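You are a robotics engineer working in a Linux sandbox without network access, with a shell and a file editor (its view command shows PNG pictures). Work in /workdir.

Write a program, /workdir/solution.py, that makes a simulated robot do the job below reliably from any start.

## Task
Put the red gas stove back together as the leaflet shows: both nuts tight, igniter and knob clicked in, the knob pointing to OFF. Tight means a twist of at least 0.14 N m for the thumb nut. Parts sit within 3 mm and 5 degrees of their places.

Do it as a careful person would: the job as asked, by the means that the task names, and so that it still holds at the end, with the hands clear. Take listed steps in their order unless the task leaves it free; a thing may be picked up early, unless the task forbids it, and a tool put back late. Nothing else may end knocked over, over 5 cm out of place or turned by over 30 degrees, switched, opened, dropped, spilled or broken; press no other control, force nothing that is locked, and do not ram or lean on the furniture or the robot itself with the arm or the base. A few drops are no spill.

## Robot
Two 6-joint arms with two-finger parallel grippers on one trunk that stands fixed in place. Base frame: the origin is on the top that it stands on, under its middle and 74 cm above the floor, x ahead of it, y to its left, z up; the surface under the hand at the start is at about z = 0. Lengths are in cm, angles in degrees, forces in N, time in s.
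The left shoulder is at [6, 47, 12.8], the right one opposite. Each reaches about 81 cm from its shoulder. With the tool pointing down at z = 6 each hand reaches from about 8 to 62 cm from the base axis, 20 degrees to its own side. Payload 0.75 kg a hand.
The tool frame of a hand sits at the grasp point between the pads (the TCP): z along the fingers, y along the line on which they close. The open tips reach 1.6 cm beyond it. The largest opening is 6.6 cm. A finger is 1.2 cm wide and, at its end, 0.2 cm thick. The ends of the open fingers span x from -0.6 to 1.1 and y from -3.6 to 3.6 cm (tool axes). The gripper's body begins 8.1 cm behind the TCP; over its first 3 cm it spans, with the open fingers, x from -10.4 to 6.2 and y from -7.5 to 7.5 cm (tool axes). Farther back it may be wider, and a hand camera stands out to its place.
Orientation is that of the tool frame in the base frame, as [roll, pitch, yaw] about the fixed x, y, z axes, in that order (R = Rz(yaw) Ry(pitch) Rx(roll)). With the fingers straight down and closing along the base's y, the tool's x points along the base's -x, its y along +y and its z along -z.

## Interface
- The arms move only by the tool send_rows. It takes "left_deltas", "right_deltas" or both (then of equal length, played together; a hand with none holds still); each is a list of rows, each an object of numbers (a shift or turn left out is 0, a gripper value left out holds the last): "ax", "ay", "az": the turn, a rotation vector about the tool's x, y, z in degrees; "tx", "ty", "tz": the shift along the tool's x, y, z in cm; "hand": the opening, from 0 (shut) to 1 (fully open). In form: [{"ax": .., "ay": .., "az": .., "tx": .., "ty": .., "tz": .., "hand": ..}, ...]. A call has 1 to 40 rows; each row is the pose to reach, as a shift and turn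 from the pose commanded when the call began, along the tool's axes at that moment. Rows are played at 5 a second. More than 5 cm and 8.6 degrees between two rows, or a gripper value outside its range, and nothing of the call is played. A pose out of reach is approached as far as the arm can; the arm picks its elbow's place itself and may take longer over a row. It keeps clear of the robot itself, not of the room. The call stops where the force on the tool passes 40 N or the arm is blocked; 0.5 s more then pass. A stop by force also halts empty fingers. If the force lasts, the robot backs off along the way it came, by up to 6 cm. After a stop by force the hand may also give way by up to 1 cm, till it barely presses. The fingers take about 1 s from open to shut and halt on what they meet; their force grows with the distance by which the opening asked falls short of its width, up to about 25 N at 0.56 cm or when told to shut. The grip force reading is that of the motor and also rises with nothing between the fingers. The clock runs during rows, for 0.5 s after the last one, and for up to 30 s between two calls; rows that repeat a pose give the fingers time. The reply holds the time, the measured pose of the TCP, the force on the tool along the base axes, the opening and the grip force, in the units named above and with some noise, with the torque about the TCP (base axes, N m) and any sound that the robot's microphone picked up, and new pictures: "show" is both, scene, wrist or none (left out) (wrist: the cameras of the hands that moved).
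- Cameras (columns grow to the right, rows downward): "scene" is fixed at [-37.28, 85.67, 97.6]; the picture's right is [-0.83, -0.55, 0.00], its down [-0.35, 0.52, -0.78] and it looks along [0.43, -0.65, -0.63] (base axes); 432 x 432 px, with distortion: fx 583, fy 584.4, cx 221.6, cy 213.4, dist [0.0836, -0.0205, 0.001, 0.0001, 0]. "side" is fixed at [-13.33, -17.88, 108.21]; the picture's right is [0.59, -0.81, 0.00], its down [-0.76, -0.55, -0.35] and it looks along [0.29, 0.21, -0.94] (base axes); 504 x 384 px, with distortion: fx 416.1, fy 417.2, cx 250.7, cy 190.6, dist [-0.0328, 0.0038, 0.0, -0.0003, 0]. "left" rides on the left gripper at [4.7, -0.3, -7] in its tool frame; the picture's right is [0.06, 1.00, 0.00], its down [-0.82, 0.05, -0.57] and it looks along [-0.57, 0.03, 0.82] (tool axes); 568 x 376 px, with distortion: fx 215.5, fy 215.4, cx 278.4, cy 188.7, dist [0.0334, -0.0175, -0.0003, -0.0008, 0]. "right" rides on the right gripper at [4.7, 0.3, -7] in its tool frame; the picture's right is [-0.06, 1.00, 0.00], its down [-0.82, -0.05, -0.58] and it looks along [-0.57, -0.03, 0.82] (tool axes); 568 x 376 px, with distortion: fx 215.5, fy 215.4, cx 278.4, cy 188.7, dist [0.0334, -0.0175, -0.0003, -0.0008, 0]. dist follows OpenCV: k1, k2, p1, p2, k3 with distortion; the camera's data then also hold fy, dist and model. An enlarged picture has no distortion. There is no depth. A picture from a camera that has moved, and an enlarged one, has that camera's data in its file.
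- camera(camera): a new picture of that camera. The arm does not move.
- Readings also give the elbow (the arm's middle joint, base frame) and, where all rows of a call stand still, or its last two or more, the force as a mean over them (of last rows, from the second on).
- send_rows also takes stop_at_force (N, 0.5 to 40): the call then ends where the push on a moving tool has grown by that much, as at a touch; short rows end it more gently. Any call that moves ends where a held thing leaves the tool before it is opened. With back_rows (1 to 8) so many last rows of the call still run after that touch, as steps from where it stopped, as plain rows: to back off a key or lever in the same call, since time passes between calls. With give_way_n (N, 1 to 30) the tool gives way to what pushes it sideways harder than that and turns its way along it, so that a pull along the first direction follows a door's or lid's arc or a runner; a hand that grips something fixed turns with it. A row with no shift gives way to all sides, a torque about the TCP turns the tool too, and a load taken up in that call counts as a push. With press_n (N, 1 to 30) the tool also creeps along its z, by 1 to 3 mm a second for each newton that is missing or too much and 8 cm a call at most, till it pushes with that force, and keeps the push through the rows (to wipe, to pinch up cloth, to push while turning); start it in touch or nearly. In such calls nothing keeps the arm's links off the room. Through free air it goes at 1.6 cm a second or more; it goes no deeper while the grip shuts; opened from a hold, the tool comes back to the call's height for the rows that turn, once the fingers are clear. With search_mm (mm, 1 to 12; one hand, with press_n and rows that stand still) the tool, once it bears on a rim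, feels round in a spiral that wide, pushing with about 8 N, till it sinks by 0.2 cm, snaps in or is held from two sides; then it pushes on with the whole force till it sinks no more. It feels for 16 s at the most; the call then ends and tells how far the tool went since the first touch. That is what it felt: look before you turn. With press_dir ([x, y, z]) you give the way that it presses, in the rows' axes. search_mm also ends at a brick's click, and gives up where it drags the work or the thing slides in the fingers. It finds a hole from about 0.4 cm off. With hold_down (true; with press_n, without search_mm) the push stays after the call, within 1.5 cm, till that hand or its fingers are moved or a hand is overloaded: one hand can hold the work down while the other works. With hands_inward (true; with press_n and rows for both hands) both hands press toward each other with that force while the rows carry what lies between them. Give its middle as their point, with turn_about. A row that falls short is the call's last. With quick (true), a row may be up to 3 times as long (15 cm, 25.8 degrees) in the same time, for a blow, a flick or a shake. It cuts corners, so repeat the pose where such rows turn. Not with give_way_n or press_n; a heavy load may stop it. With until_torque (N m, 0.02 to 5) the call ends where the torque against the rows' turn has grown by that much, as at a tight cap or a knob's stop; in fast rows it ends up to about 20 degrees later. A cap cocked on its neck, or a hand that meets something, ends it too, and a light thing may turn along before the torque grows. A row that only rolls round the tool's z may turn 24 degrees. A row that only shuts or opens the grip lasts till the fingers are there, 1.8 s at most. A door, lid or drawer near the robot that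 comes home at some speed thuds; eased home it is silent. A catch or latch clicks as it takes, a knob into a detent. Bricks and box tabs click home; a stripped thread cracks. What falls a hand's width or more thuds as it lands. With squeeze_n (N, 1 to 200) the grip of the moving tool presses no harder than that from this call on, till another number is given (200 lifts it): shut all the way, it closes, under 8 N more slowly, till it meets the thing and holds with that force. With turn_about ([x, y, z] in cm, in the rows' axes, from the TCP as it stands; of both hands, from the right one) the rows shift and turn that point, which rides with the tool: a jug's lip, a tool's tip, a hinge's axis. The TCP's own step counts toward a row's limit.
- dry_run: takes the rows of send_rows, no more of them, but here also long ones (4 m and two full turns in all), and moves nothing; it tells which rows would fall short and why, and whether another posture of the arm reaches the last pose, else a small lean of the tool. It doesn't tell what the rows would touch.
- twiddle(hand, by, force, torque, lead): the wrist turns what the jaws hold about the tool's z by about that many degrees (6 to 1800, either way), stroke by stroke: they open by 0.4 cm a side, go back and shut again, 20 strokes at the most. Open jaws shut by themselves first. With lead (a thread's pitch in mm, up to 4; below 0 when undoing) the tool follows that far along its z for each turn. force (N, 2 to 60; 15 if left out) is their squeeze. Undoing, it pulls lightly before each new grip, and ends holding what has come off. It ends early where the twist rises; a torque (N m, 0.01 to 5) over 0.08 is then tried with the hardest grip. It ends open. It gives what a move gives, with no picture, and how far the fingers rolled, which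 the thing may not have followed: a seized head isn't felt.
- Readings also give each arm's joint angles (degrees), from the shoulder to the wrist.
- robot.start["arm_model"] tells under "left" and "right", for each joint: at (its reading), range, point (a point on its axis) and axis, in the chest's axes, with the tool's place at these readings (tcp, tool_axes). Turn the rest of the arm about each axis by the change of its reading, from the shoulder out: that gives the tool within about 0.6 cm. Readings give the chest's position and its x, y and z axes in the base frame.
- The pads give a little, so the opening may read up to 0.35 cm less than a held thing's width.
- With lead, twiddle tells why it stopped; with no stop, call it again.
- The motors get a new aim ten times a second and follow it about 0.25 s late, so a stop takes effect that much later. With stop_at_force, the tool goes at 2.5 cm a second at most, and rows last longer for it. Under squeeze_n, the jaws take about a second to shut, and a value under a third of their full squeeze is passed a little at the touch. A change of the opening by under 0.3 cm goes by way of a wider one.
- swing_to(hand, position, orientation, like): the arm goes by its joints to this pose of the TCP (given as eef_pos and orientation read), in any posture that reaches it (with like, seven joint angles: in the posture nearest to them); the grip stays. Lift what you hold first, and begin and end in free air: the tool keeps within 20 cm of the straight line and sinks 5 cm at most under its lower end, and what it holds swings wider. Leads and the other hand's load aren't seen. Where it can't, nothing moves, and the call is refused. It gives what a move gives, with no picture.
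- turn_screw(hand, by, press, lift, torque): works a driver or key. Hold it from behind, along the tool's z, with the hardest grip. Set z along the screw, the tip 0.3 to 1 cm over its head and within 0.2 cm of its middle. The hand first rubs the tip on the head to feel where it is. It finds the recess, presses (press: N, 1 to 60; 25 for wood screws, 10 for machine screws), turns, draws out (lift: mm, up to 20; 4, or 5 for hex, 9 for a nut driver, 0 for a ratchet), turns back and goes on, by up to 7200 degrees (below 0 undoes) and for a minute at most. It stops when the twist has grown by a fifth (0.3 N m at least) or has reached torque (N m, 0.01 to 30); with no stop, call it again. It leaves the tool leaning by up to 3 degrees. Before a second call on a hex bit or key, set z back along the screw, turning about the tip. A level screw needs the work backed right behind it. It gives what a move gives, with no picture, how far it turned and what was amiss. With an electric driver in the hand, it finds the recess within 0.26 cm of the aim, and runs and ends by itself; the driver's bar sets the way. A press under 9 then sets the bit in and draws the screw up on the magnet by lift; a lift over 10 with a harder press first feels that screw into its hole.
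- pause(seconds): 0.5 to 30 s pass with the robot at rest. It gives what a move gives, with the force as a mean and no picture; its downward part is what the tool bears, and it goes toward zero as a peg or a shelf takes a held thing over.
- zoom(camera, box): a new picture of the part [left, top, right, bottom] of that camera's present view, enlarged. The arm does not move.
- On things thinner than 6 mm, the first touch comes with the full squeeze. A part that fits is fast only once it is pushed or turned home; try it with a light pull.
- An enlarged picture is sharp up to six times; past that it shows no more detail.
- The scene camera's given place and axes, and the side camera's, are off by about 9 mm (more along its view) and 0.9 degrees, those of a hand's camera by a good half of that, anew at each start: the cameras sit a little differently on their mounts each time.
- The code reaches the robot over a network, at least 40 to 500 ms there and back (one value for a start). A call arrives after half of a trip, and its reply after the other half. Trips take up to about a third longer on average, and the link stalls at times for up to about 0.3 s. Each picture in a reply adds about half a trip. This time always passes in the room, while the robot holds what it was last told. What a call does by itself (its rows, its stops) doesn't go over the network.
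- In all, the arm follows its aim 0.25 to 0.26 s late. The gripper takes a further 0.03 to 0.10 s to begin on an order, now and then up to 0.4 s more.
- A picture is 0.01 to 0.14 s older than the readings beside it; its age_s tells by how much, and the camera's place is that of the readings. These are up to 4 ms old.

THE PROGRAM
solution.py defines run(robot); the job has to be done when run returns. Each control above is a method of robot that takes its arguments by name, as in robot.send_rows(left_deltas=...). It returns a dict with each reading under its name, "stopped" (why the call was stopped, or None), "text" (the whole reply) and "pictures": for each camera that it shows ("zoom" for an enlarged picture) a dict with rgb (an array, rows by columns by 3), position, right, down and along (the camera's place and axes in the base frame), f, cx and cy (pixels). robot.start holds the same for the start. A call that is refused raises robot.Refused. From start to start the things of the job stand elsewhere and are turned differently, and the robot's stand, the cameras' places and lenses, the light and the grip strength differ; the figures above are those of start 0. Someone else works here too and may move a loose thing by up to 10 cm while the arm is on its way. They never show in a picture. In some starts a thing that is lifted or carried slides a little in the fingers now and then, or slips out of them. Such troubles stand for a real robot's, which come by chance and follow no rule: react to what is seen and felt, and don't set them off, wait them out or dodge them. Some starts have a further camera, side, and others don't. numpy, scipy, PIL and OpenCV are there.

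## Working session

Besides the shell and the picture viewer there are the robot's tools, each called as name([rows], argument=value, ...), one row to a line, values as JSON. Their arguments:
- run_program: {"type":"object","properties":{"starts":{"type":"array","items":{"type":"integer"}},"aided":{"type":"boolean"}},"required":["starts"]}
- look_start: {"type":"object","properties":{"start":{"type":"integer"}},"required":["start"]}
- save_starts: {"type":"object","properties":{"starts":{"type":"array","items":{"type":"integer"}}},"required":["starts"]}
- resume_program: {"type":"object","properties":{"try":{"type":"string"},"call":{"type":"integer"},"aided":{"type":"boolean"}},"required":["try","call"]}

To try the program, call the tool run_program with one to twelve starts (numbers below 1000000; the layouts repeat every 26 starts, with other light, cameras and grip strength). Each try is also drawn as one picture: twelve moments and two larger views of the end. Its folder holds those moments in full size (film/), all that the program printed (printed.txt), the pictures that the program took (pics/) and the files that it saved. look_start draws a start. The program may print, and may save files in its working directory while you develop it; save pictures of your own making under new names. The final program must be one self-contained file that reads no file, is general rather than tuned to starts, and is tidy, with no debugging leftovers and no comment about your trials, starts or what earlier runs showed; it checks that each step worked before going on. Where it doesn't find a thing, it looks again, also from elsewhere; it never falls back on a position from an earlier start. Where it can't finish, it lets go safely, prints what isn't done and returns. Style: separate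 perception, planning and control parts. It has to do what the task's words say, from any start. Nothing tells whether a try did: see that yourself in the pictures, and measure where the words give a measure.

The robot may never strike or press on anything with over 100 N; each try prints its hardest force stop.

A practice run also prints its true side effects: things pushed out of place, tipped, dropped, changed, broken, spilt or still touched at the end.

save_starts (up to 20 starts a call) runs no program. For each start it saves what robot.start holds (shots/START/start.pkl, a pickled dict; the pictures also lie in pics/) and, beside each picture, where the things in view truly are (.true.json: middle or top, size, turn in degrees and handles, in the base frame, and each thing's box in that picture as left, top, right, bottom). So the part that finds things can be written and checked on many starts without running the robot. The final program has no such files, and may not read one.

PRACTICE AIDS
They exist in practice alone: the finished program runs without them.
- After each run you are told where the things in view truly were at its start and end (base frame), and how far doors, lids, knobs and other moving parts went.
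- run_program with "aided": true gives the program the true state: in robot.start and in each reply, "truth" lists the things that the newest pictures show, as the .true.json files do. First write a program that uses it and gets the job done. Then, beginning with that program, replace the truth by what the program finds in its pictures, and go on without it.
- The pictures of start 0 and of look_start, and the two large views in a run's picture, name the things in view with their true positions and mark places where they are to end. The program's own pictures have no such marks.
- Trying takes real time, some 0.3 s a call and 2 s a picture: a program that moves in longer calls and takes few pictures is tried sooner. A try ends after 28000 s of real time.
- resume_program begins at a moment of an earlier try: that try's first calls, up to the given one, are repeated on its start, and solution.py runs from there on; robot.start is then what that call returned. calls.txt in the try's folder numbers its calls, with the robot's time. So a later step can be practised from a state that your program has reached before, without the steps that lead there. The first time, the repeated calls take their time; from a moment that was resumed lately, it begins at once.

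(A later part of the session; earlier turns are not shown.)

```bash
cd /workdir; cat src/80_skills.py
```

```text
# ======================================================================================
# Control: looking round, taking and putting
# ======================================================================================

class Fitter:
    """Both arms at work on the scene."""

    def __init__(self, robot):
        self.arms = [Arm(robot, side) for side in ('left', 'right')]
        self.arm = self.arms[0]  # the one at work
        self.scene = Scene([arm.chain.shoulder for arm in self.arms])
        self.sight = Sight(self.scene)
        self.album = []
        self.hunts = 0

    # ---- going about ----

    def load(self, arm):
        return next((thing for thing in self.scene.things if thing.holder is arm), None)

    def go(self, arm, goal, **options):
        thing = self.load(arm)
        points = apply(thing.local, thing.kind.skin) if thing else None
        arm.follow(plan_way(arm, drawn_in(arm, goal), self.scene.obstacles(thing), points), **options)

    def park(self, arm):
        goal = outpost(arm, arm.sign * 15, 25, 22)
        if distance(arm.frame[:3, 3], goal[:3, 3]) > 3:
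            self.go(arm, goal)

    def call_up(self, arm):
        """Puts this arm to work, and gets the other out of its way. A stop of one arm resets both commands."""
        for other in self.arms:
            if other is not arm:
                self.park(other)
                other.adrift = True
        self.arm = arm

    def shoot(self, goal):
        """Takes a picture from as near to this pose as there is room, and adds it to the album."""
        arm = self.arm
        self.go(arm, backed_off(arm, goal, self.scene.obstacles()), opening=FULL_OPENING, show='wrist')
        self.album.append((arm, arm.joints.copy(), arm.reply['pictures'][arm.side]))

    # ---- looking round ----

    def views(self, first=0):
        return [arm.view(picture, joints, FULL_OPENING) for arm, joints, picture in self.album[first:]]

    def pan(self, bearings, radius, height, lean):
        """Takes pictures round the arm's stand; bearings count outward."""
        for bearing in bearings:
            self.shoot(outpost(self.arm, self.arm.sign * bearing, radius, height, lean))

    def pictures(self):
        return [picture for arm, _, picture in self.album if arm is self.arm]

    def survey(self):
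        """Draws both hands in and takes the first pictures."""
        for arm in self.arms:
            arm.swing(arm.solve(outpost(arm, arm.joints[0], 16, 28, -10)))
        for self.arm in self.arms:
            self.pan(*PANS[0])
            self.arm.table = table_tone(self.pictures())

    def calibrate(self, arm, stove):
        """Calibrates an arm on views of the stove; gives the stove's pose as this arm sees it."""
        self.call_up(arm)
        arm.mount, sightings = find_fingers(self.pictures(), arm.mount, FULL_OPENING)[0], []
        for stance in CALIBRATION_POSES:
            self.shoot(short_of(arm, stove.frame[:3, 3], *stance))
            view = arm.look()
            fit = spot_stove(view, stove.frame)
            if fit.support > 0.5:
                if angle_between(fit.frame, stove.frame) > 30:
                    sightings.clear()
                sightings.append((arm.joints.copy(), inverse(view.frame) @ fit.frame, fit))
                stove.put(raised(levelled(fit.frame), -fit.frame[2, 3]))
            if len(sightings) == 4:
                mount, finger_fit = find_fingers(self.pictures(), arm.mount, FULL_OPENING)
                arm.offsets, arm.mount, seen = calibrate(arm.chain, mount, finger_fit, sightings, stove.frame)
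                stove.put(levelled(seen))
                return stove.frame
        raise Trouble(f'the {arm.side} camera does not make out the stove')

    def take_bearings(self):
        """Finds the stove and the leaflet, and calibrates both arms so that they agree on where the stove is."""
        stove, leaflet = Thing(CASE, np.eye(4)), Thing(LEAFLET, np.eye(4))
        views = self.views()
        for thing, middle, half in ((stove, (32, 0), (34, 40)), (leaflet, (52, 0), (24, 40))):
            self.sight.search(views, thing, middle, half, least=0)
            self.scene.things.append(thing)
        seen = [self.calibrate(arm, stove) for arm in self.arms]
        if angle_between(*seen) > 15:
            raise Trouble('the two cameras disagree on how the stove stands')
        stove.put(blend(*seen, 0.5))
        for arm, frame in zip(self.arms, seen):
            arm.rebase(stove.frame @ inverse(frame))
        self.sight.search(self.views(), leaflet, (52, 0), (24, 40), least=0)

    def find_parts(self):
        """Finds the loose parts, the rack with the prongs and the board with the igniter."""
        views = self.views()
        for kind in (PLATE, RACK, BOARD, BODY, RING, CAP, KNOB, NUT, NUT):
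            thing = Thing(kind, np.eye(4))
            self.scene.things.append(thing)
            content, places = {RACK: (PRONG, PRONGS_IN_RACK), BOARD: (IGNITER, [IGNITER_IN_BOARD])}.get(kind, (None, ()))
            for place in places:
                self.scene.things.append(Thing(content, place, thing, home=Seat(thing, place, HOLDER_DEPTH)))
            if not self.sight.search(views, thing, least=0.15):
                self.hunt(thing)

    def look_round(self, thing):
        """Looks for a thing near where it was last seen, from higher up, and then everywhere."""
        place, first, missing = thing.middle, len(self.album), thing
        self.call_up(min(self.arms, key=lambda arm: (self.load(arm) is not None, arm is not self.arm)))
        for stances in SEARCH_POSES:
            for stance in stances:
                self.shoot(short_of(self.arm, place, *stance))
            missing = self.sight.relocate(self.views(first), thing, place[:2], 14)
            if missing is None:
                return
        self.hunt(missing)

    def hunt(self, thing):
        """Looks for a thing all over the table, in ever wider rings."""
        first, self.hunts = len(self.album), self.hunts + 1
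        arms = sorted(self.arms, key=lambda arm: distance(arm.chain.shoulder, thing.middle))
        for pan, arm in itertools.product(PANS[::-1], arms):
            if self.hunts <= MOST_HUNTS and self.load(arm) is None:
                self.call_up(arm)
                self.pan(*pan)
                if self.sight.search(self.views(first), thing):
                    return
        if self.hunts > MOST_HUNTS or not self.sight.search(self.views(first), thing, least=0.1):
            raise DeadEnd(f'the {thing.kind.name} is nowhere to be seen')

    def close_up(self, thing, *points):
        return self.arm.zoom(np.vstack([thing.skin, *points]))

    def check_on(self, thing):
        """Corrects the pose of a thing under the hand; tells whether it is there."""
        view = self.arm.look()
        if not self.sight.track_root(view, thing.root):
            self.sight.refute(thing.root)
            return False
        if thing.kind is KNOB:
            self.sight.read_pointer(view, thing)
        return thing.holder is None or self.sight.track_rider(view, thing)

    def examine(self, nut):
        """Looks at a loose nut from the top and from the side; tells whether it is there, and notes how it rests."""
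        self.call_up(nearest(self.arms, nut.frame))
        views = []
        for stance in NUT_STANCES:
            self.shoot(viewpoint(self.arm, self.scene, nut, *stance))
            views.append(self.arm.zoom(nut.middle + grid(*[(-1.6, 1.6)] * 3, 4)))
        return self.sight.read_nut(*views, nut)

    # ---- taking ----

    def reach_for(self, thing, move):
        """Brings the open fingers round a thing; gives False if it turns out to lie otherwise than planned."""
        arm, grip = move.arm, move.grip
        self.call_up(arm)
        thing.put(move.source, thing.holder)
        thing.grip, arm.latched = grip, False
        height = headroom(apply(thing.frame @ grip.tool, finger_points(grip.width / 2)), self.scene.bodies(), 1.5)
        self.go(arm, raised(thing.frame @ grip.tool, height), opening=grip.gape, show='wrist')
        if not self.check_on(thing):
            self.look_round(thing)
            return False
        if distance(thing.frame[:3, 3], move.source[:3, 3]) > 1.5 or angle_between(thing.frame, move.source) > 15:
            return False
        self.close_in(thing)
        return True

    def close_in(self, thing):
        """Lowers the open fingers round a thing; for a flat thing they feel for the table."""
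        arm, grip = self.arm, thing.grip
        flat = apply(thing.frame @ grip.tool, finger_points(grip.gape))[:, 2].min() < 0.15

        def goal():
            return raised(thing.frame @ grip.tool, 0.4 * flat)

        arm.move(goal(), 0.8)
        for _ in range(3):
            arm.settle(goal(), grip.pad, 0.07, (-0.15, 0.15))
            self.sight.track(self.close_up(thing), thing, 0.15, 0.05, 0.3, 3, least=0.3)
            error = arm.error(goal(), grip.pad)
            if np.hypot(*error[:2]) < 0.13 and abs(error[2]) < 0.2:
                break
        if np.abs(error).max() > 0.45:
            raise Trouble(f'the hand does not get to the {thing.kind.name}')
        if flat:
            arm.land(raised(goal(), -0.5), grip.pad)
            arm.sink(raised(goal(), -0.65), grip.pad)

    def lift(self, thing):
        """Closes the fingers on a thing and lifts it clear."""
        arm, grip = self.arm, thing.grip
        arm.set_fingers(0)
        if not arm.holds(grip):
            raise Trouble(f'the fingers did not close on the {thing.kind.name}')
        if thing.holder is None:
            thing.home = Seat(None, thing.frame)
        thing.put(thing.frame, arm)
        thing.local = between_pads(thing.local, grip)
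        self.lift_clear(thing)

    def lift_clear(self, thing):
        self.arm.rise(headroom(thing.skin, self.scene.bodies(thing), 1.0) + 0.5, 0.4)

    def let_go(self, gape):
        """Opens the fingers and takes them up and away."""
        arm = self.arm
        arm.set_fingers(gape)
        height = headroom(apply(arm.frame, finger_points(arm.opening)), self.scene.bodies(), 1.5)
        arm.rise(max(height, 3), show='wrist')

    # ---- putting ----

    def approach(self, thing, seat):
        """Brings the held thing over its seat; gives the seat, turned as it suits the arm, and whether it is seen."""
        arm, grip = thing.holder, replace(thing.grip, tool=inverse(thing.local))
        frame = best_seating(arm, thing.kind, seat, grip, self.scene.obstacles(thing))[1]
        seat = replace(seat, local=seat.local @ inverse(seat.frame) @ frame, depth=max(seat.depth - grip.short, 0))
        height = headroom(apply(frame, thing.kind.skin), self.scene.bodies(thing), 1.8)
        self.call_up(arm)
        self.go(arm, raised(frame, max(height, seat.depth + 2.5)) @ grip.tool, show='wrist')
        return seat, self.sight_seat(thing, seat)

    def sight_seat(self, thing, seat):
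        """Measures the held thing and its seat anew; tells whether the seat was seen."""
        if not self.arm.holds(thing.grip):
            raise Trouble(f'the {thing.kind.name} is no longer in the hand')
        view = self.arm.look()
        seen = seat.holder is None or self.sight.track_root(view, seat.holder.root)
        if seen and seat.holder and seat.holder.kind is PLATE:
            self.sight.track(view, seat.holder, 0.05, 0.03, 0.1, 0.4, least=0.55, reach=4)
        if not self.sight.track_held(self.close_up(thing, seat.frame[:3, 3]), thing) and seat is not thing.home:
            raise Trouble(f'the {thing.kind.name} does not lie in the hand as it should')
        if seat.thread and tilt_of(thing.local) < 169:
            raise Trouble(f'the {thing.kind.name} lies crooked in the hand')
        return seen

    def put(self, thing, seat):
        """Lowers the held thing into its seat, and keeps hold of it."""
        arm, thing.target = thing.holder, seat
        turned, seen = self.approach(thing, seat)
        if not seen:
            self.look_round(seat.holder.root)
            turned, _ = self.approach(thing, seat)

        def goal(height, peck):
            x, y, yaw = np.multiply(peck, seat.peck)
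            return raised(turned.frame @ shift(x, y) @ turn(z=yaw), height) @ inverse(thing.local)

        for peck in PECKS:
            arm.move(goal(turned.depth + 0.45, peck), 0.8, show='wrist')
            self.sight_seat(thing, seat)
            foot = thing.local[:3, 3]
            arm.settle(goal(turned.depth + 0.45, peck), foot, 0.2, (-0.2, 0.3))
            with suppress(Bump):
                arm.land(goal(max(turned.depth - 0.3, 0), peck), foot)
                if self.push_home(goal(0, peck), foot, turned):
                    return
            if seat.clicks and arm.latched:
                return
            arm.rise(0.4)
        raise Trouble(f'the {thing.kind.name} does not go into its place')

    def push_home(self, goal, foot, seat):
        """Sinks the foot of a held thing to the goal; presses harder only on what is in its guide and has to click."""
        arm = self.arm
        height = arm.sink(goal, foot)
        if seat.clicks and not arm.latched and height > seat.depth - 0.25:
            arm.feel_round()
            height = arm.error(goal, foot)[2]
        for force in (5, 10, 14, 20):
            if arm.latched if seat.clicks else height < 0.15:
                break
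            if force > 5 and not (seat.clicks and height < seat.depth - 0.25):
                break
            arm.press(force, foot)
            height = arm.error(goal, foot)[2]
        if seat.clicks:
            return arm.latched
        centred = np.hypot(*arm.error(goal, foot)[:2]) < (0.25 if seat.thread else 0.5)
        return seat.holder is None or (centred and height < max(0.4 * seat.depth, 0.2))

    def seat(self, thing, seat):
        """Notes that the thing in the hand now belongs to its seat."""
        thing.put(seat.frame @ turn(z=yaw_of(inverse(seat.frame) @ thing.frame)), seat.holder)

    def take_again(self, arm, nut, seat):
        """Grips a nut that is on its stud, and centres it there; tells whether it was found."""
        nut.put(levelled(nut.frame), nut.holder)
        if not self.reach_for(nut, Move(arm, nut.grip, nut.frame, seat)):
            return False
        arm.set_fingers(0)
        nut.local[:2, 3] = seat.local[:2, 3]
        arm.settle(nut.frame @ nut.grip.tool, nut.grip.pad, 0.08, (-0.2, 0.2), tries=3)
        return True

    def screw_down(self, nut, seat):
        """Turns a nut, stroke by stroke, till it has twice in a row resisted with the twist of a tight one."""
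        arm, top = self.arm, nut.local
        tool = inverse(nut.frame) @ arm.frame
        tool[:2, 3] -= apply(tool, nut.grip.pad)[:2]
        nut.grip = replace(nut.grip, tool=tool)
        wrist, gape, turned, resisted = arm.joints[5], nut.grip.width + 0.65, 0, 0
        for stroke in range(MOST_STROKES):
            angle = STROKE / 2 if resisted else STROKE
            resisted = resisted + 1 if arm.roll(angle, 0, until_torque=TIGHT) else 0
            turned += 0 if resisted else angle
            nut.local = raised(top, -min(PITCH * turned / 360, top[2, 3] - seat.local[2, 3] + seat.thread))
            if resisted == 2:
                arm.roll(wrist + STROKE / 2 - arm.command[5], gape)
                return
            check = stroke % 4 == 0 or resisted or not arm.holds(nut.grip)
            arm.roll(wrist - arm.command[5], gape, show='wrist' if check else 'none')
            if check:
                self.sight.track_root(arm.look(), nut.root)
                off, askew = self.sight.misfit([self.close_up(nut)], nut)
                if turned < 360 and (off > 0.5 or askew > 12):
                    raise Trouble('the nut has come off its stud')
            arm.settle(nut.frame @ tool, nut.grip.pad, 0.08 if check else 0.15, (-0.2, 0.2), tries=3)
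        raise DeadEnd('a nut does not get tight')

    def register(self, thing):
        """Corrects the pose of what a thing rests on, by all but the thing itself; gives the change."""
        root, holder, local = thing.root, thing.holder, thing.local
        before = root.frame
        thing.put(thing.frame)
        self.sight.track_root(self.arm.look(), root)
        thing.holder, thing.local = holder, local
        return root.frame @ inverse(before)

    def inspect(self, thing, seat, leniency=1.0):
        """Looks at a thing from above and from the side; tells whether it sits in its seat, else finds where it is."""
        self.register(thing)
        above, size = self.close_up(thing), thing.kind.size
        self.shoot(viewpoint(self.arm, self.scene, thing, 5 + size / 2, 3 + size / 4, 20, yaw_of(self.arm.frame)))
        above.carry(self.register(thing))
        views = [above, self.close_up(thing)]
        off, askew = self.sight.misfit(views, thing)
        if off < 0.35 * leniency and askew < seat.play * leniency:
            thing.home = seat
            return True
        if not self.sight.track_astray(views, thing):
            self.look_round(thing)
        return False

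    def release(self, thing, seat, leniency=1.0):
        """Lets go of a thing in its seat; tells whether it is there."""
        self.let_go(thing.grip.gape)
        if seat.holder is None:
            thing.home = seat
            return self.check_on(thing)
        return self.arm.latched if seat.clicks else self.inspect(thing, seat, leniency)

    # ---- fitting ----

    def bring(self, thing, seat, spare_seats):
        """Moves a thing to its seat, by way of stops if need be, and keeps hold of it there."""
        for _ in range(MOST_MOVES):
            if thing.kind is NUT and not self.examine(thing):
                self.sight.refute(thing)
                self.look_round(thing)
                continue
            move = plan_step(self.scene, self.arms, thing, seat, spare_seats)
            if move is None:
                raise Trouble(f'no way to move the {thing.kind.name}')
            if self.reach_for(thing, move):
                self.lift(thing)
                self.put(thing, move.seat)
                self.seat(thing, move.seat)
                if move.seat is seat:
                    return move.arm
                self.release(thing, move.seat)
        raise Trouble(f'the {thing.kind.name} keeps getting away')

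    def empty_hand(self, thing):
        """Puts a thing back if it is still in the hand, and takes the hand away; tells whether it was."""
        if thing.holder in self.arms:
            self.arm = thing.holder
            if self.arm.holds(thing.grip):
                self.lift_clear(thing)
                self.put(thing, thing.home)
                self.seat(thing, thing.home)
                return self.release(thing, thing.home)
            seat = likeliest_rest(thing)
            thing.put(seat.frame, seat.holder)
        self.let_go(thing.grip.gape if thing.grip else FULL_OPENING)
        return False

    def install(self, thing, seat, spare_seats=()):
        """Fits a thing in its seat, and tries again where that goes wrong."""
        arm, upset = None, False
        for attempt in range(MOST_ATTEMPTS):
            try:
                if upset and not self.empty_hand(thing):
                    self.look_round(thing)
                upset = False
                if not (arm and is_fast(thing, seat, arm.latched)):
                    arm = self.bring(thing, seat, spare_seats)
                elif seat.thread and not self.take_again(arm, thing, seat):
                    continue
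                if seat.thread:
                    self.screw_down(thing, seat)
                if self.release(thing, seat, 1 + 0.15 * attempt):
                    return
                print(f'Trying again: the {thing.kind.name} does not sit right.')
            except Trouble as trouble:
                print(f'Trying again: {trouble}.')
                self.arm.mishaps.append(self.arm.frame)
                upset = True
        raise DeadEnd(f'the {thing.kind.name} could not be fitted')

    def wind_up(self):
        """Sets down whatever is held, and takes both hands clear."""
        for self.arm in self.arms:
            thing = self.load(self.arm)
            with suppress(Trouble, DeadEnd):
                if thing:
                    self.empty_hand(thing)
            with suppress(Trouble):
                if self.load(self.arm):
                    self.lay_down(thing)
            with suppress(Trouble):
                if self.arm.opening < FULL_OPENING - 0.3:
                    self.let_go(max(self.arm.opening + 1, 3))
                self.park(self.arm)

    def lay_down(self, thing):
        """Lowers the held thing onto a free part of the table by feel, and lets go."""
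        arm = self.arm
        for place in free_places(self.scene, thing, [arm], 1):
            goal = place @ pose(axes=thing.frame[:3, :3])
            goal = raised(goal, -apply(goal, thing.kind.skin)[:, 2].min()) @ inverse(thing.local)
            self.go(arm, raised(goal, 2.5))
            with suppress(Bump):
                arm.sink(raised(goal, -1), thing.grip.pad)
            thing.put(thing.frame)
            self.let_go(thing.grip.gape)
```

```bash
cd /workdir; cat src/90_job.py
```

```text
# ======================================================================================
# The job
# ======================================================================================

STEPS = ['igniter', 'burner body', 'first nut', 'second nut', 'drip plate', 'flame ring', 'burner cap',
         'first prong', 'second prong', 'third prong', 'fourth prong', 'knob']


def leaflet_steps(scene, arms):
    """Yields (thing, seat, spare seats) in the order of the leaflet."""
    stove, igniter, body, plate, ring, rack = (scene.one(kind) for kind in (CASE, IGNITER, BODY, PLATE, RING, RACK))
    yield (igniter, Seat(stove, shift(*SOCKET, SOCKET_TOP - 1.0), 1.0, clicks=True),
           [Seat(scene.one(BOARD), IGNITER_IN_BOARD, HOLDER_DEPTH)])
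    yield body, Seat(stove, shift(z=BRACKET), 0.94), ()

    studs = [Seat(stove, shift(*stud, STUD_TOP - 0.15), 0.15, play=11, thread=0.5) for stud in STUDS]
    for nut, stud in best_pairing(scene, arms, scene.all(NUT), studs):
        yield nut, stud, ()

    yield plate, Seat(stove, shift(z=LEDGE), 0.6, (0.15, 0.15, 0.7), play=1.4), ()
    yield ring, Seat(body, shift(z=4.15), 0.65, (0.12, 0.12, 0)), ()
    yield scene.one(CAP), Seat(ring, shift(z=1.08), 0.62, (0.12, 0.12, 0)), ()

    shoulder = nearest(arms, rack.frame).chain.shoulder
    slots = sorted((Seat(plate, slot @ shift(z=PLATE_TOP), 1.22, (0.17, 0.1, 0), play=6.5) for slot in SLOTS),
                   key=lambda slot: -distance(slot.frame[:3, 3], shoulder))
    in_rack = [Seat(rack, PRONGS_IN_RACK[0] @ turn(z=end), HOLDER_DEPTH, (0.17, 0.1, 0), play=6.5) for end in (0, 180)]
    for number, prong in enumerate(scene.all(PRONG)):
        yield prong, slots[number], slots[number + 1:] + in_rack

    yield scene.one(KNOB), Seat(stove, shift(*SHAFT, RIM + 0.1) @ turn(z=-90), 1.05, clicks=True), ()


def run(robot):
    fitter, left_to_do = Fitter(robot), list(STEPS)
    try:
        fitter.survey()
        fitter.take_bearings()
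        fitter.find_parts()
        for step in leaflet_steps(fitter.scene, fitter.arms):
            fitter.install(*step)
            left_to_do.pop(0)
    except (Trouble, DeadEnd) as trouble:
        print(f'Giving up: {trouble}. Not fitted: {", ".join(left_to_do)}.')
    else:
        print('The stove is put together.')
    finally:
        fitter.wind_up()
```

```bash
cd /workdir; cat src/00_head.py src/10_solids.py
```

```text
"""Reassembles the red gas stove with two arms, in the order of its leaflet.

Lengths are in cm, angles in degrees, poses are 4 x 4 matrices in the base frame.
"""
import itertools
from contextlib import suppress
from dataclasses import dataclass, field, replace
from functools import lru_cache
from operator import itemgetter

import cv2
import numpy as np
from scipy.ndimage import center_of_mass
from scipy.optimize import least_squares
from scipy.spatial import ConvexHull
from scipy.spatial.transform import Rotation


class Trouble(Exception):
    """A step did not go as it should."""


class Bump(Trouble):
    """A motion ended because the hand met something."""


class DeadEnd(Exception):
    """The job cannot go on."""


# ======================================================================================
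# Geometry
# ======================================================================================

UP = np.array([0.0, 0.0, 1.0])


def unit(v):
    v = np.asarray(v, float)
    return v / np.maximum(np.linalg.norm(v, axis=-1, keepdims=True), 1e-12)


def wrap(angle, period=360.0):
    return (angle + period / 2) % period - period / 2


def rotation(vector):
    return cv2.Rodrigues(np.radians(np.asarray(vector, float)))[0]


def rotation_vector(matrix):
    return np.degrees(Rotation.from_matrix(matrix[:3, :3]).as_rotvec())


def pose(position=(0, 0, 0), axes=np.eye(3)):
    result = np.eye(4)
    result[:3, :3], result[:3, 3] = axes, position
    return result


def shift(x=0.0, y=0.0, z=0.0):
    return pose((x, y, z))


def turn(x=0.0, y=0.0, z=0.0):
    return pose(axes=rotation((x, y, z)))


def raised(frame, height):
    return shift(z=height) @ frame


def swung(frame, point, vector):
    """The frame turned about a point by a rotation vector."""
    return pose(point, rotation(vector)) @ pose(-point) @ frame


def hand_pose(position, azimuth=0.0, lean=0.0):
    """The tool pointing down, its camera looking along azimuth; a lean points the fingers that way too."""
    return pose(position) @ turn(z=azimuth) @ turn(y=180 - lean)


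def inverse(frame):
    return pose(-frame[:3, :3].T @ frame[:3, 3], frame[:3, :3].T)


def apply(frame, points):
    return np.asarray(points, float) @ frame[:3, :3].T + frame[:3, 3]


def from_vector(vector):
    return pose(vector[:3], rotation(vector[3:]))


def to_vector(frame):
    return np.r_[frame[:3, 3], rotation_vector(frame)]


def heading(vector):
    return np.degrees(np.arctan2(vector[1], vector[0]))


def yaw_of(frame):
    return heading(frame[:3, 0])


def tilt_of(frame):
    return np.degrees(np.arccos(np.clip(frame[2, 2], -1, 1)))


def distance(a, b):
    return float(np.linalg.norm(np.asarray(a, float) - b))


def level_distance(a, b):
    return float(np.hypot(a[0] - b[0], a[1] - b[1]))


def crossing(origins, directions):
    """The point nearest to all these lines."""
    across = [np.eye(3) - np.outer(direction, direction) for direction in directions]
    return np.linalg.lstsq(sum(across), sum(part @ origin for part, origin in zip(across, origins)), rcond=None)[0]


def blend(a, b, share):
    """The pose that share of the way from a to b."""
    return pose(a[:3, 3] + share * (b[:3, 3] - a[:3, 3]),
                a[:3, :3] @ rotation(share * rotation_vector(inverse(a) @ b)))


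def levelled(frame):
    """The frame stood upright."""
    return swung(frame, frame[:3, 3], unit(np.cross(frame[:3, 2], UP)) * tilt_of(frame))


def slid(start, end):
    """The frame start, brought as near to end as shifts and turns about the vertical take it."""
    return pose(end[:3, 3], rotation(UP * rotation_vector(end[:3, :3] @ start[:3, :3].T)) @ start[:3, :3])


def angle_between(a, b):
    return float(np.linalg.norm(rotation_vector(inverse(a) @ b)))


# ======================================================================================
# Solids: shapes that can be hit by rays and that know their outline
# ======================================================================================

PAINTS = {
    'table': (110, 145, 165), 'red': (190, 45, 30), 'steel': (190, 186, 172),
    'cast': (130, 126, 115), 'floor': (88, 75, 58), 'black': (44, 41, 36),
    'brass': (190, 150, 25), 'wood': (180, 132, 62), 'white': (222, 220, 214),
    'polished': (190, 150, 25), 'finger': (32, 29, 25), 'unknown': (128, 128, 128),
}
PAINT_NAMES = list(PAINTS)
PAINT_COLOURS = np.array(list(PAINTS.values()), float)
BRASS, POLISHED = PAINT_NAMES.index('brass'), PAINT_NAMES.index('polished')
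DARK = [PAINT_NAMES.index(name) for name in ('black', 'finger')]
FICKLE = [POLISHED, PAINT_NAMES.index('unknown')]  # their edges may have any colour


class Block:
    """A convex solid given by its corners; bevel is the radius of its edges, bore that of a hole down its middle."""

    def __init__(self, corners, paint, bevel=0.0, traced=True, bore=0.0):
        self.corners, self.bore = np.asarray(corners, float), bore
        self.paint, self.bevel, self.traced = PAINT_NAMES.index(paint), bevel, traced
        hull = ConvexHull(self.corners)
        normals = hull.equations[:, :3]
        self.planes = np.unique(hull.equations.round(6), axis=0)
        edges = {}
        for i, neighbours in enumerate(hull.neighbors):
            for j in neighbours:
                if j > i and normals[i] @ normals[j] < 0.9999:
                    ends = tuple(sorted(set(hull.simplices[i]) & set(hull.simplices[j])))
                    edges[ends] = (normals[i], normals[j])
        self.edges = [(*self.corners[list(ends)], *edges[ends]) for ends in sorted(edges)]
        self.centre = self.corners.mean(0)
        self.radius = np.linalg.norm(self.corners - self.centre, axis=1).max()

    def moved(self, frame):
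        return Block(apply(frame, self.corners), PAINT_NAMES[self.paint], self.bevel, self.traced, self.bore)

    def gap(self, points):
        """How far points are outside; below zero within."""
        outside = (points @ self.planes[:, :3].T + self.planes[:, 3]).max(1)
        return np.maximum(outside, self.bore - self.off_middle(points)) if self.bore else outside

    def off_middle(self, points):
        return np.linalg.norm((points - self.centre)[:, :2], axis=1)

    def skin(self, step):
        return np.concatenate([np.linspace(a, b, int(distance(a, b) / step) + 2) for a, b, _, _ in self.edges])

    def hit(self, eye, rays):
        normals = self.planes[:, :3]
        slope = rays @ normals.T
        reach = -(normals @ eye + self.planes[:, 3]) / np.where(np.abs(slope) < 1e-12, 1e-12, slope)
        enter = np.where(slope <= -1e-12, reach, -np.inf)
        leave = np.where(slope > -1e-12, reach, np.inf).min(1)
        depth = enter.max(1)
        found = (depth < leave) & (depth > 0)
        if self.bore:
            found[found] = self.off_middle(eye + depth[found, None] * rays[found]) > self.bore
        return np.where(found, depth, np.inf), normals[enter.argmax(1)]

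    def outline(self, eye, step):
        """Yields (points on the sharp edge, tangents, points as they appear) for each edge."""
        for a, b, first, second in self.edges:
            facing = int(first @ (eye - a) > 0) + int(second @ (eye - a) > 0)
            if facing == 0:
                continue
            count = max(1, int(distance(a, b) / step + 0.37))
            points = a + np.outer((np.arange(count) + 0.5) / count, b - a)
            tangents = np.tile(unit(b - a), (count, 1))
            seen = points
            if self.bevel and facing == 1:
                outward = unit(np.cross(b - a, a - eye))
                outward *= np.sign(outward @ (first + second))
                seen = points + self.bevel * (outward - (first + second) / (1 + first @ second))
            yield points, tangents, seen


class Lathe:
    """A solid of revolution about an upright axis; its (radius, z) profile runs anticlockwise."""

    bevel = 0.0

    def __init__(self, profile, paint, at=(0, 0), traced=True):
        self.profile = np.asarray(profile, float)
        self.paint, self.traced = PAINT_NAMES.index(paint), traced
        self.axis = np.array([at[0], at[1], 0.0])
        low, high = self.profile[:, 1].min(), self.profile[:, 1].max()
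        self.centre = self.axis + UP * (low + high) / 2
        self.radius = np.hypot(self.profile[:, 0].max(), (high - low) / 2)

    def moved(self, frame):
        """This solid under a frame that stands upright."""
        x, y, z = apply(frame, self.axis)
        return Lathe(self.profile + (0, z), PAINT_NAMES[self.paint], (x, y), self.traced)

    def gap(self, points):
        flat = np.c_[np.linalg.norm((points - self.axis)[:, :2], axis=1), points[:, 2]]
        offset, run = flat[:, None] - self.profile[:-1], np.diff(self.profile, axis=0)
        share = np.clip((offset * run).sum(2) / (run * run).sum(1), 0, 1)
        nearest = np.linalg.norm(offset - share[..., None] * run, axis=2).min(1)
        level = offset[..., 1] / np.where(run[:, 1] == 0, 1e-9, run[:, 1])
        walls_outside = ((level >= 0) & (level < 1) & (level * run[:, 0] > offset[..., 0])).sum(1)
        return np.where(walls_outside % 2, -nearest, nearest)

    def skin(self, step):
        return np.concatenate([points for points, _, _ in self.outline(self.axis + 100 * UP, step)])

    def hit(self, eye, rays):
        eye = eye - self.axis
        best, normals = np.full(len(rays), np.inf), np.zeros((len(rays), 3))
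        climb = np.where(np.abs(rays[:, 2]) < 1e-9, 1e-9, rays[:, 2])
        for (r0, z0), (r1, z1) in zip(self.profile, self.profile[1:]):
            if abs(z1 - z0) < 1e-6:
                roots = [(z0 - eye[2]) / climb]
            else:
                taper = (r1 - r0) / (z1 - z0)
                level = r0 + taper * (eye[2] - z0)
                a = (rays[:, :2] ** 2).sum(1) - (taper * climb) ** 2
                a = np.where(np.abs(a) < 1e-12, 1e-12, a)
                b = rays[:, :2] @ eye[:2] - taper * level * climb
                square = b * b - a * (eye[:2] @ eye[:2] - level ** 2)
                root = np.sqrt(np.abs(square))
                roots = [np.where(square > 0, (-b + sign * root) / a, -1.0) for sign in (-1, 1)]
            outward, upward = unit((z1 - z0, r0 - r1))
            for depth in roots:
                points = eye + depth[:, None] * rays
                radius = np.hypot(points[:, 0], points[:, 1])
                found = ((depth > 0) & (depth < best)
                         & (radius > min(r0, r1) - 1e-5) & (radius < max(r0, r1) + 1e-5)
                         & (points[:, 2] > min(z0, z1) - 1e-5) & (points[:, 2] < max(z0, z1) + 1e-5))
                best[found] = depth[found]
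                normals[found, :2] = outward * unit(points[found, :2])
                normals[found, 2] = upward
        return best, normals

    def outline(self, eye, step):
        eye = eye - self.axis
        closed = np.array_equal(self.profile[0], self.profile[-1])
        for radius, z in self.profile[int(closed):]:
            if radius > 0:
                count = max(12, int(2 * np.pi * radius / step))
                angle = np.arange(count) * 2 * np.pi / count
                cos, sin = np.cos(angle), np.sin(angle)
                points = self.axis + np.c_[radius * cos, radius * sin, np.full(count, z)]
                yield points, np.c_[-sin, cos, np.zeros(count)], points
        for (r0, z0), (r1, z1) in zip(self.profile, self.profile[1:]):
            if z1 - z0 < 0.05:
                continue
            cos = (r0 + (r1 - r0) / (z1 - z0) * (eye[2] - z0)) / max(np.hypot(*eye[:2]), 1e-6)
            if abs(cos) >= 1:
                continue
            count = max(1, int((z1 - z0) / step + 0.37))
            for sign in (-1, 1):
                angle = np.arctan2(eye[1], eye[0]) + sign * np.arccos(cos)
                radial = np.array([np.cos(angle), np.sin(angle), 0.0])
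                a, b = (r0 + 0.002) * radial + z0 * UP, (r1 + 0.002) * radial + z1 * UP
                points = self.axis + a + np.outer((np.arange(count) + 0.5) / count, b - a)
                yield points, np.tile(unit(b - a), (count, 1)), points


def box(x, y, z, paint, frame=np.eye(4), **options):
    return Block(apply(frame, list(itertools.product(x, y, z))), paint, **options)


def slab(outline, y, paint, **options):
    """A convex (x, z) outline drawn out along y."""
    return Block([(x, side, z) for x, z in outline for side in y], paint, **options)


def rod(radius, z, paint, **options):
    return Lathe([(0, z[0]), (radius, z[0]), (radius, z[1]), (0, z[1])], paint, **options)


def cast_rays(bodies, eye, rays):
    """Depth, paint, normal and body number of what each unit ray meets first, else of the table."""
    with np.errstate(divide='ignore'):
        depth = np.where(rays[:, 2] < 0, (eye[2] + 1.0) / -rays[:, 2], np.inf)
    paint, owner = np.zeros(len(rays), int), np.full(len(rays), -1)
    normal = np.tile(UP, (len(rays), 1))
    for number, (solids, frame) in enumerate(bodies):
        origin, local = apply(inverse(frame), eye), rays @ frame[:3, :3]
        for solid in solids:
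            offset = solid.centre - origin
            near = np.flatnonzero(offset @ offset - (local @ offset) ** 2 <= solid.radius ** 2 + 1e-6)
            if len(near):
                reach, facing = solid.hit(origin, local[near])
                first = reach < depth[near]
                near = near[first]
                depth[near], paint[near], owner[near] = reach[first], solid.paint, number
                normal[near] = facing[first] @ frame[:3, :3].T
    return depth, paint, normal, owner


def least_gap(points, bodies, enough):
    """The smallest gap between the points and the bodies or the table; wider than enough counts as enough."""
    least = min(enough, points[:, 2].min())
    for solids, frame in bodies:
        local = apply(inverse(frame), points)
        for solid in solids:
            near = local[((local - solid.centre) ** 2).sum(1) < (solid.radius + max(least, 0)) ** 2]
            if len(near):
                least = min(least, solid.gap(near).min())
    return least
```

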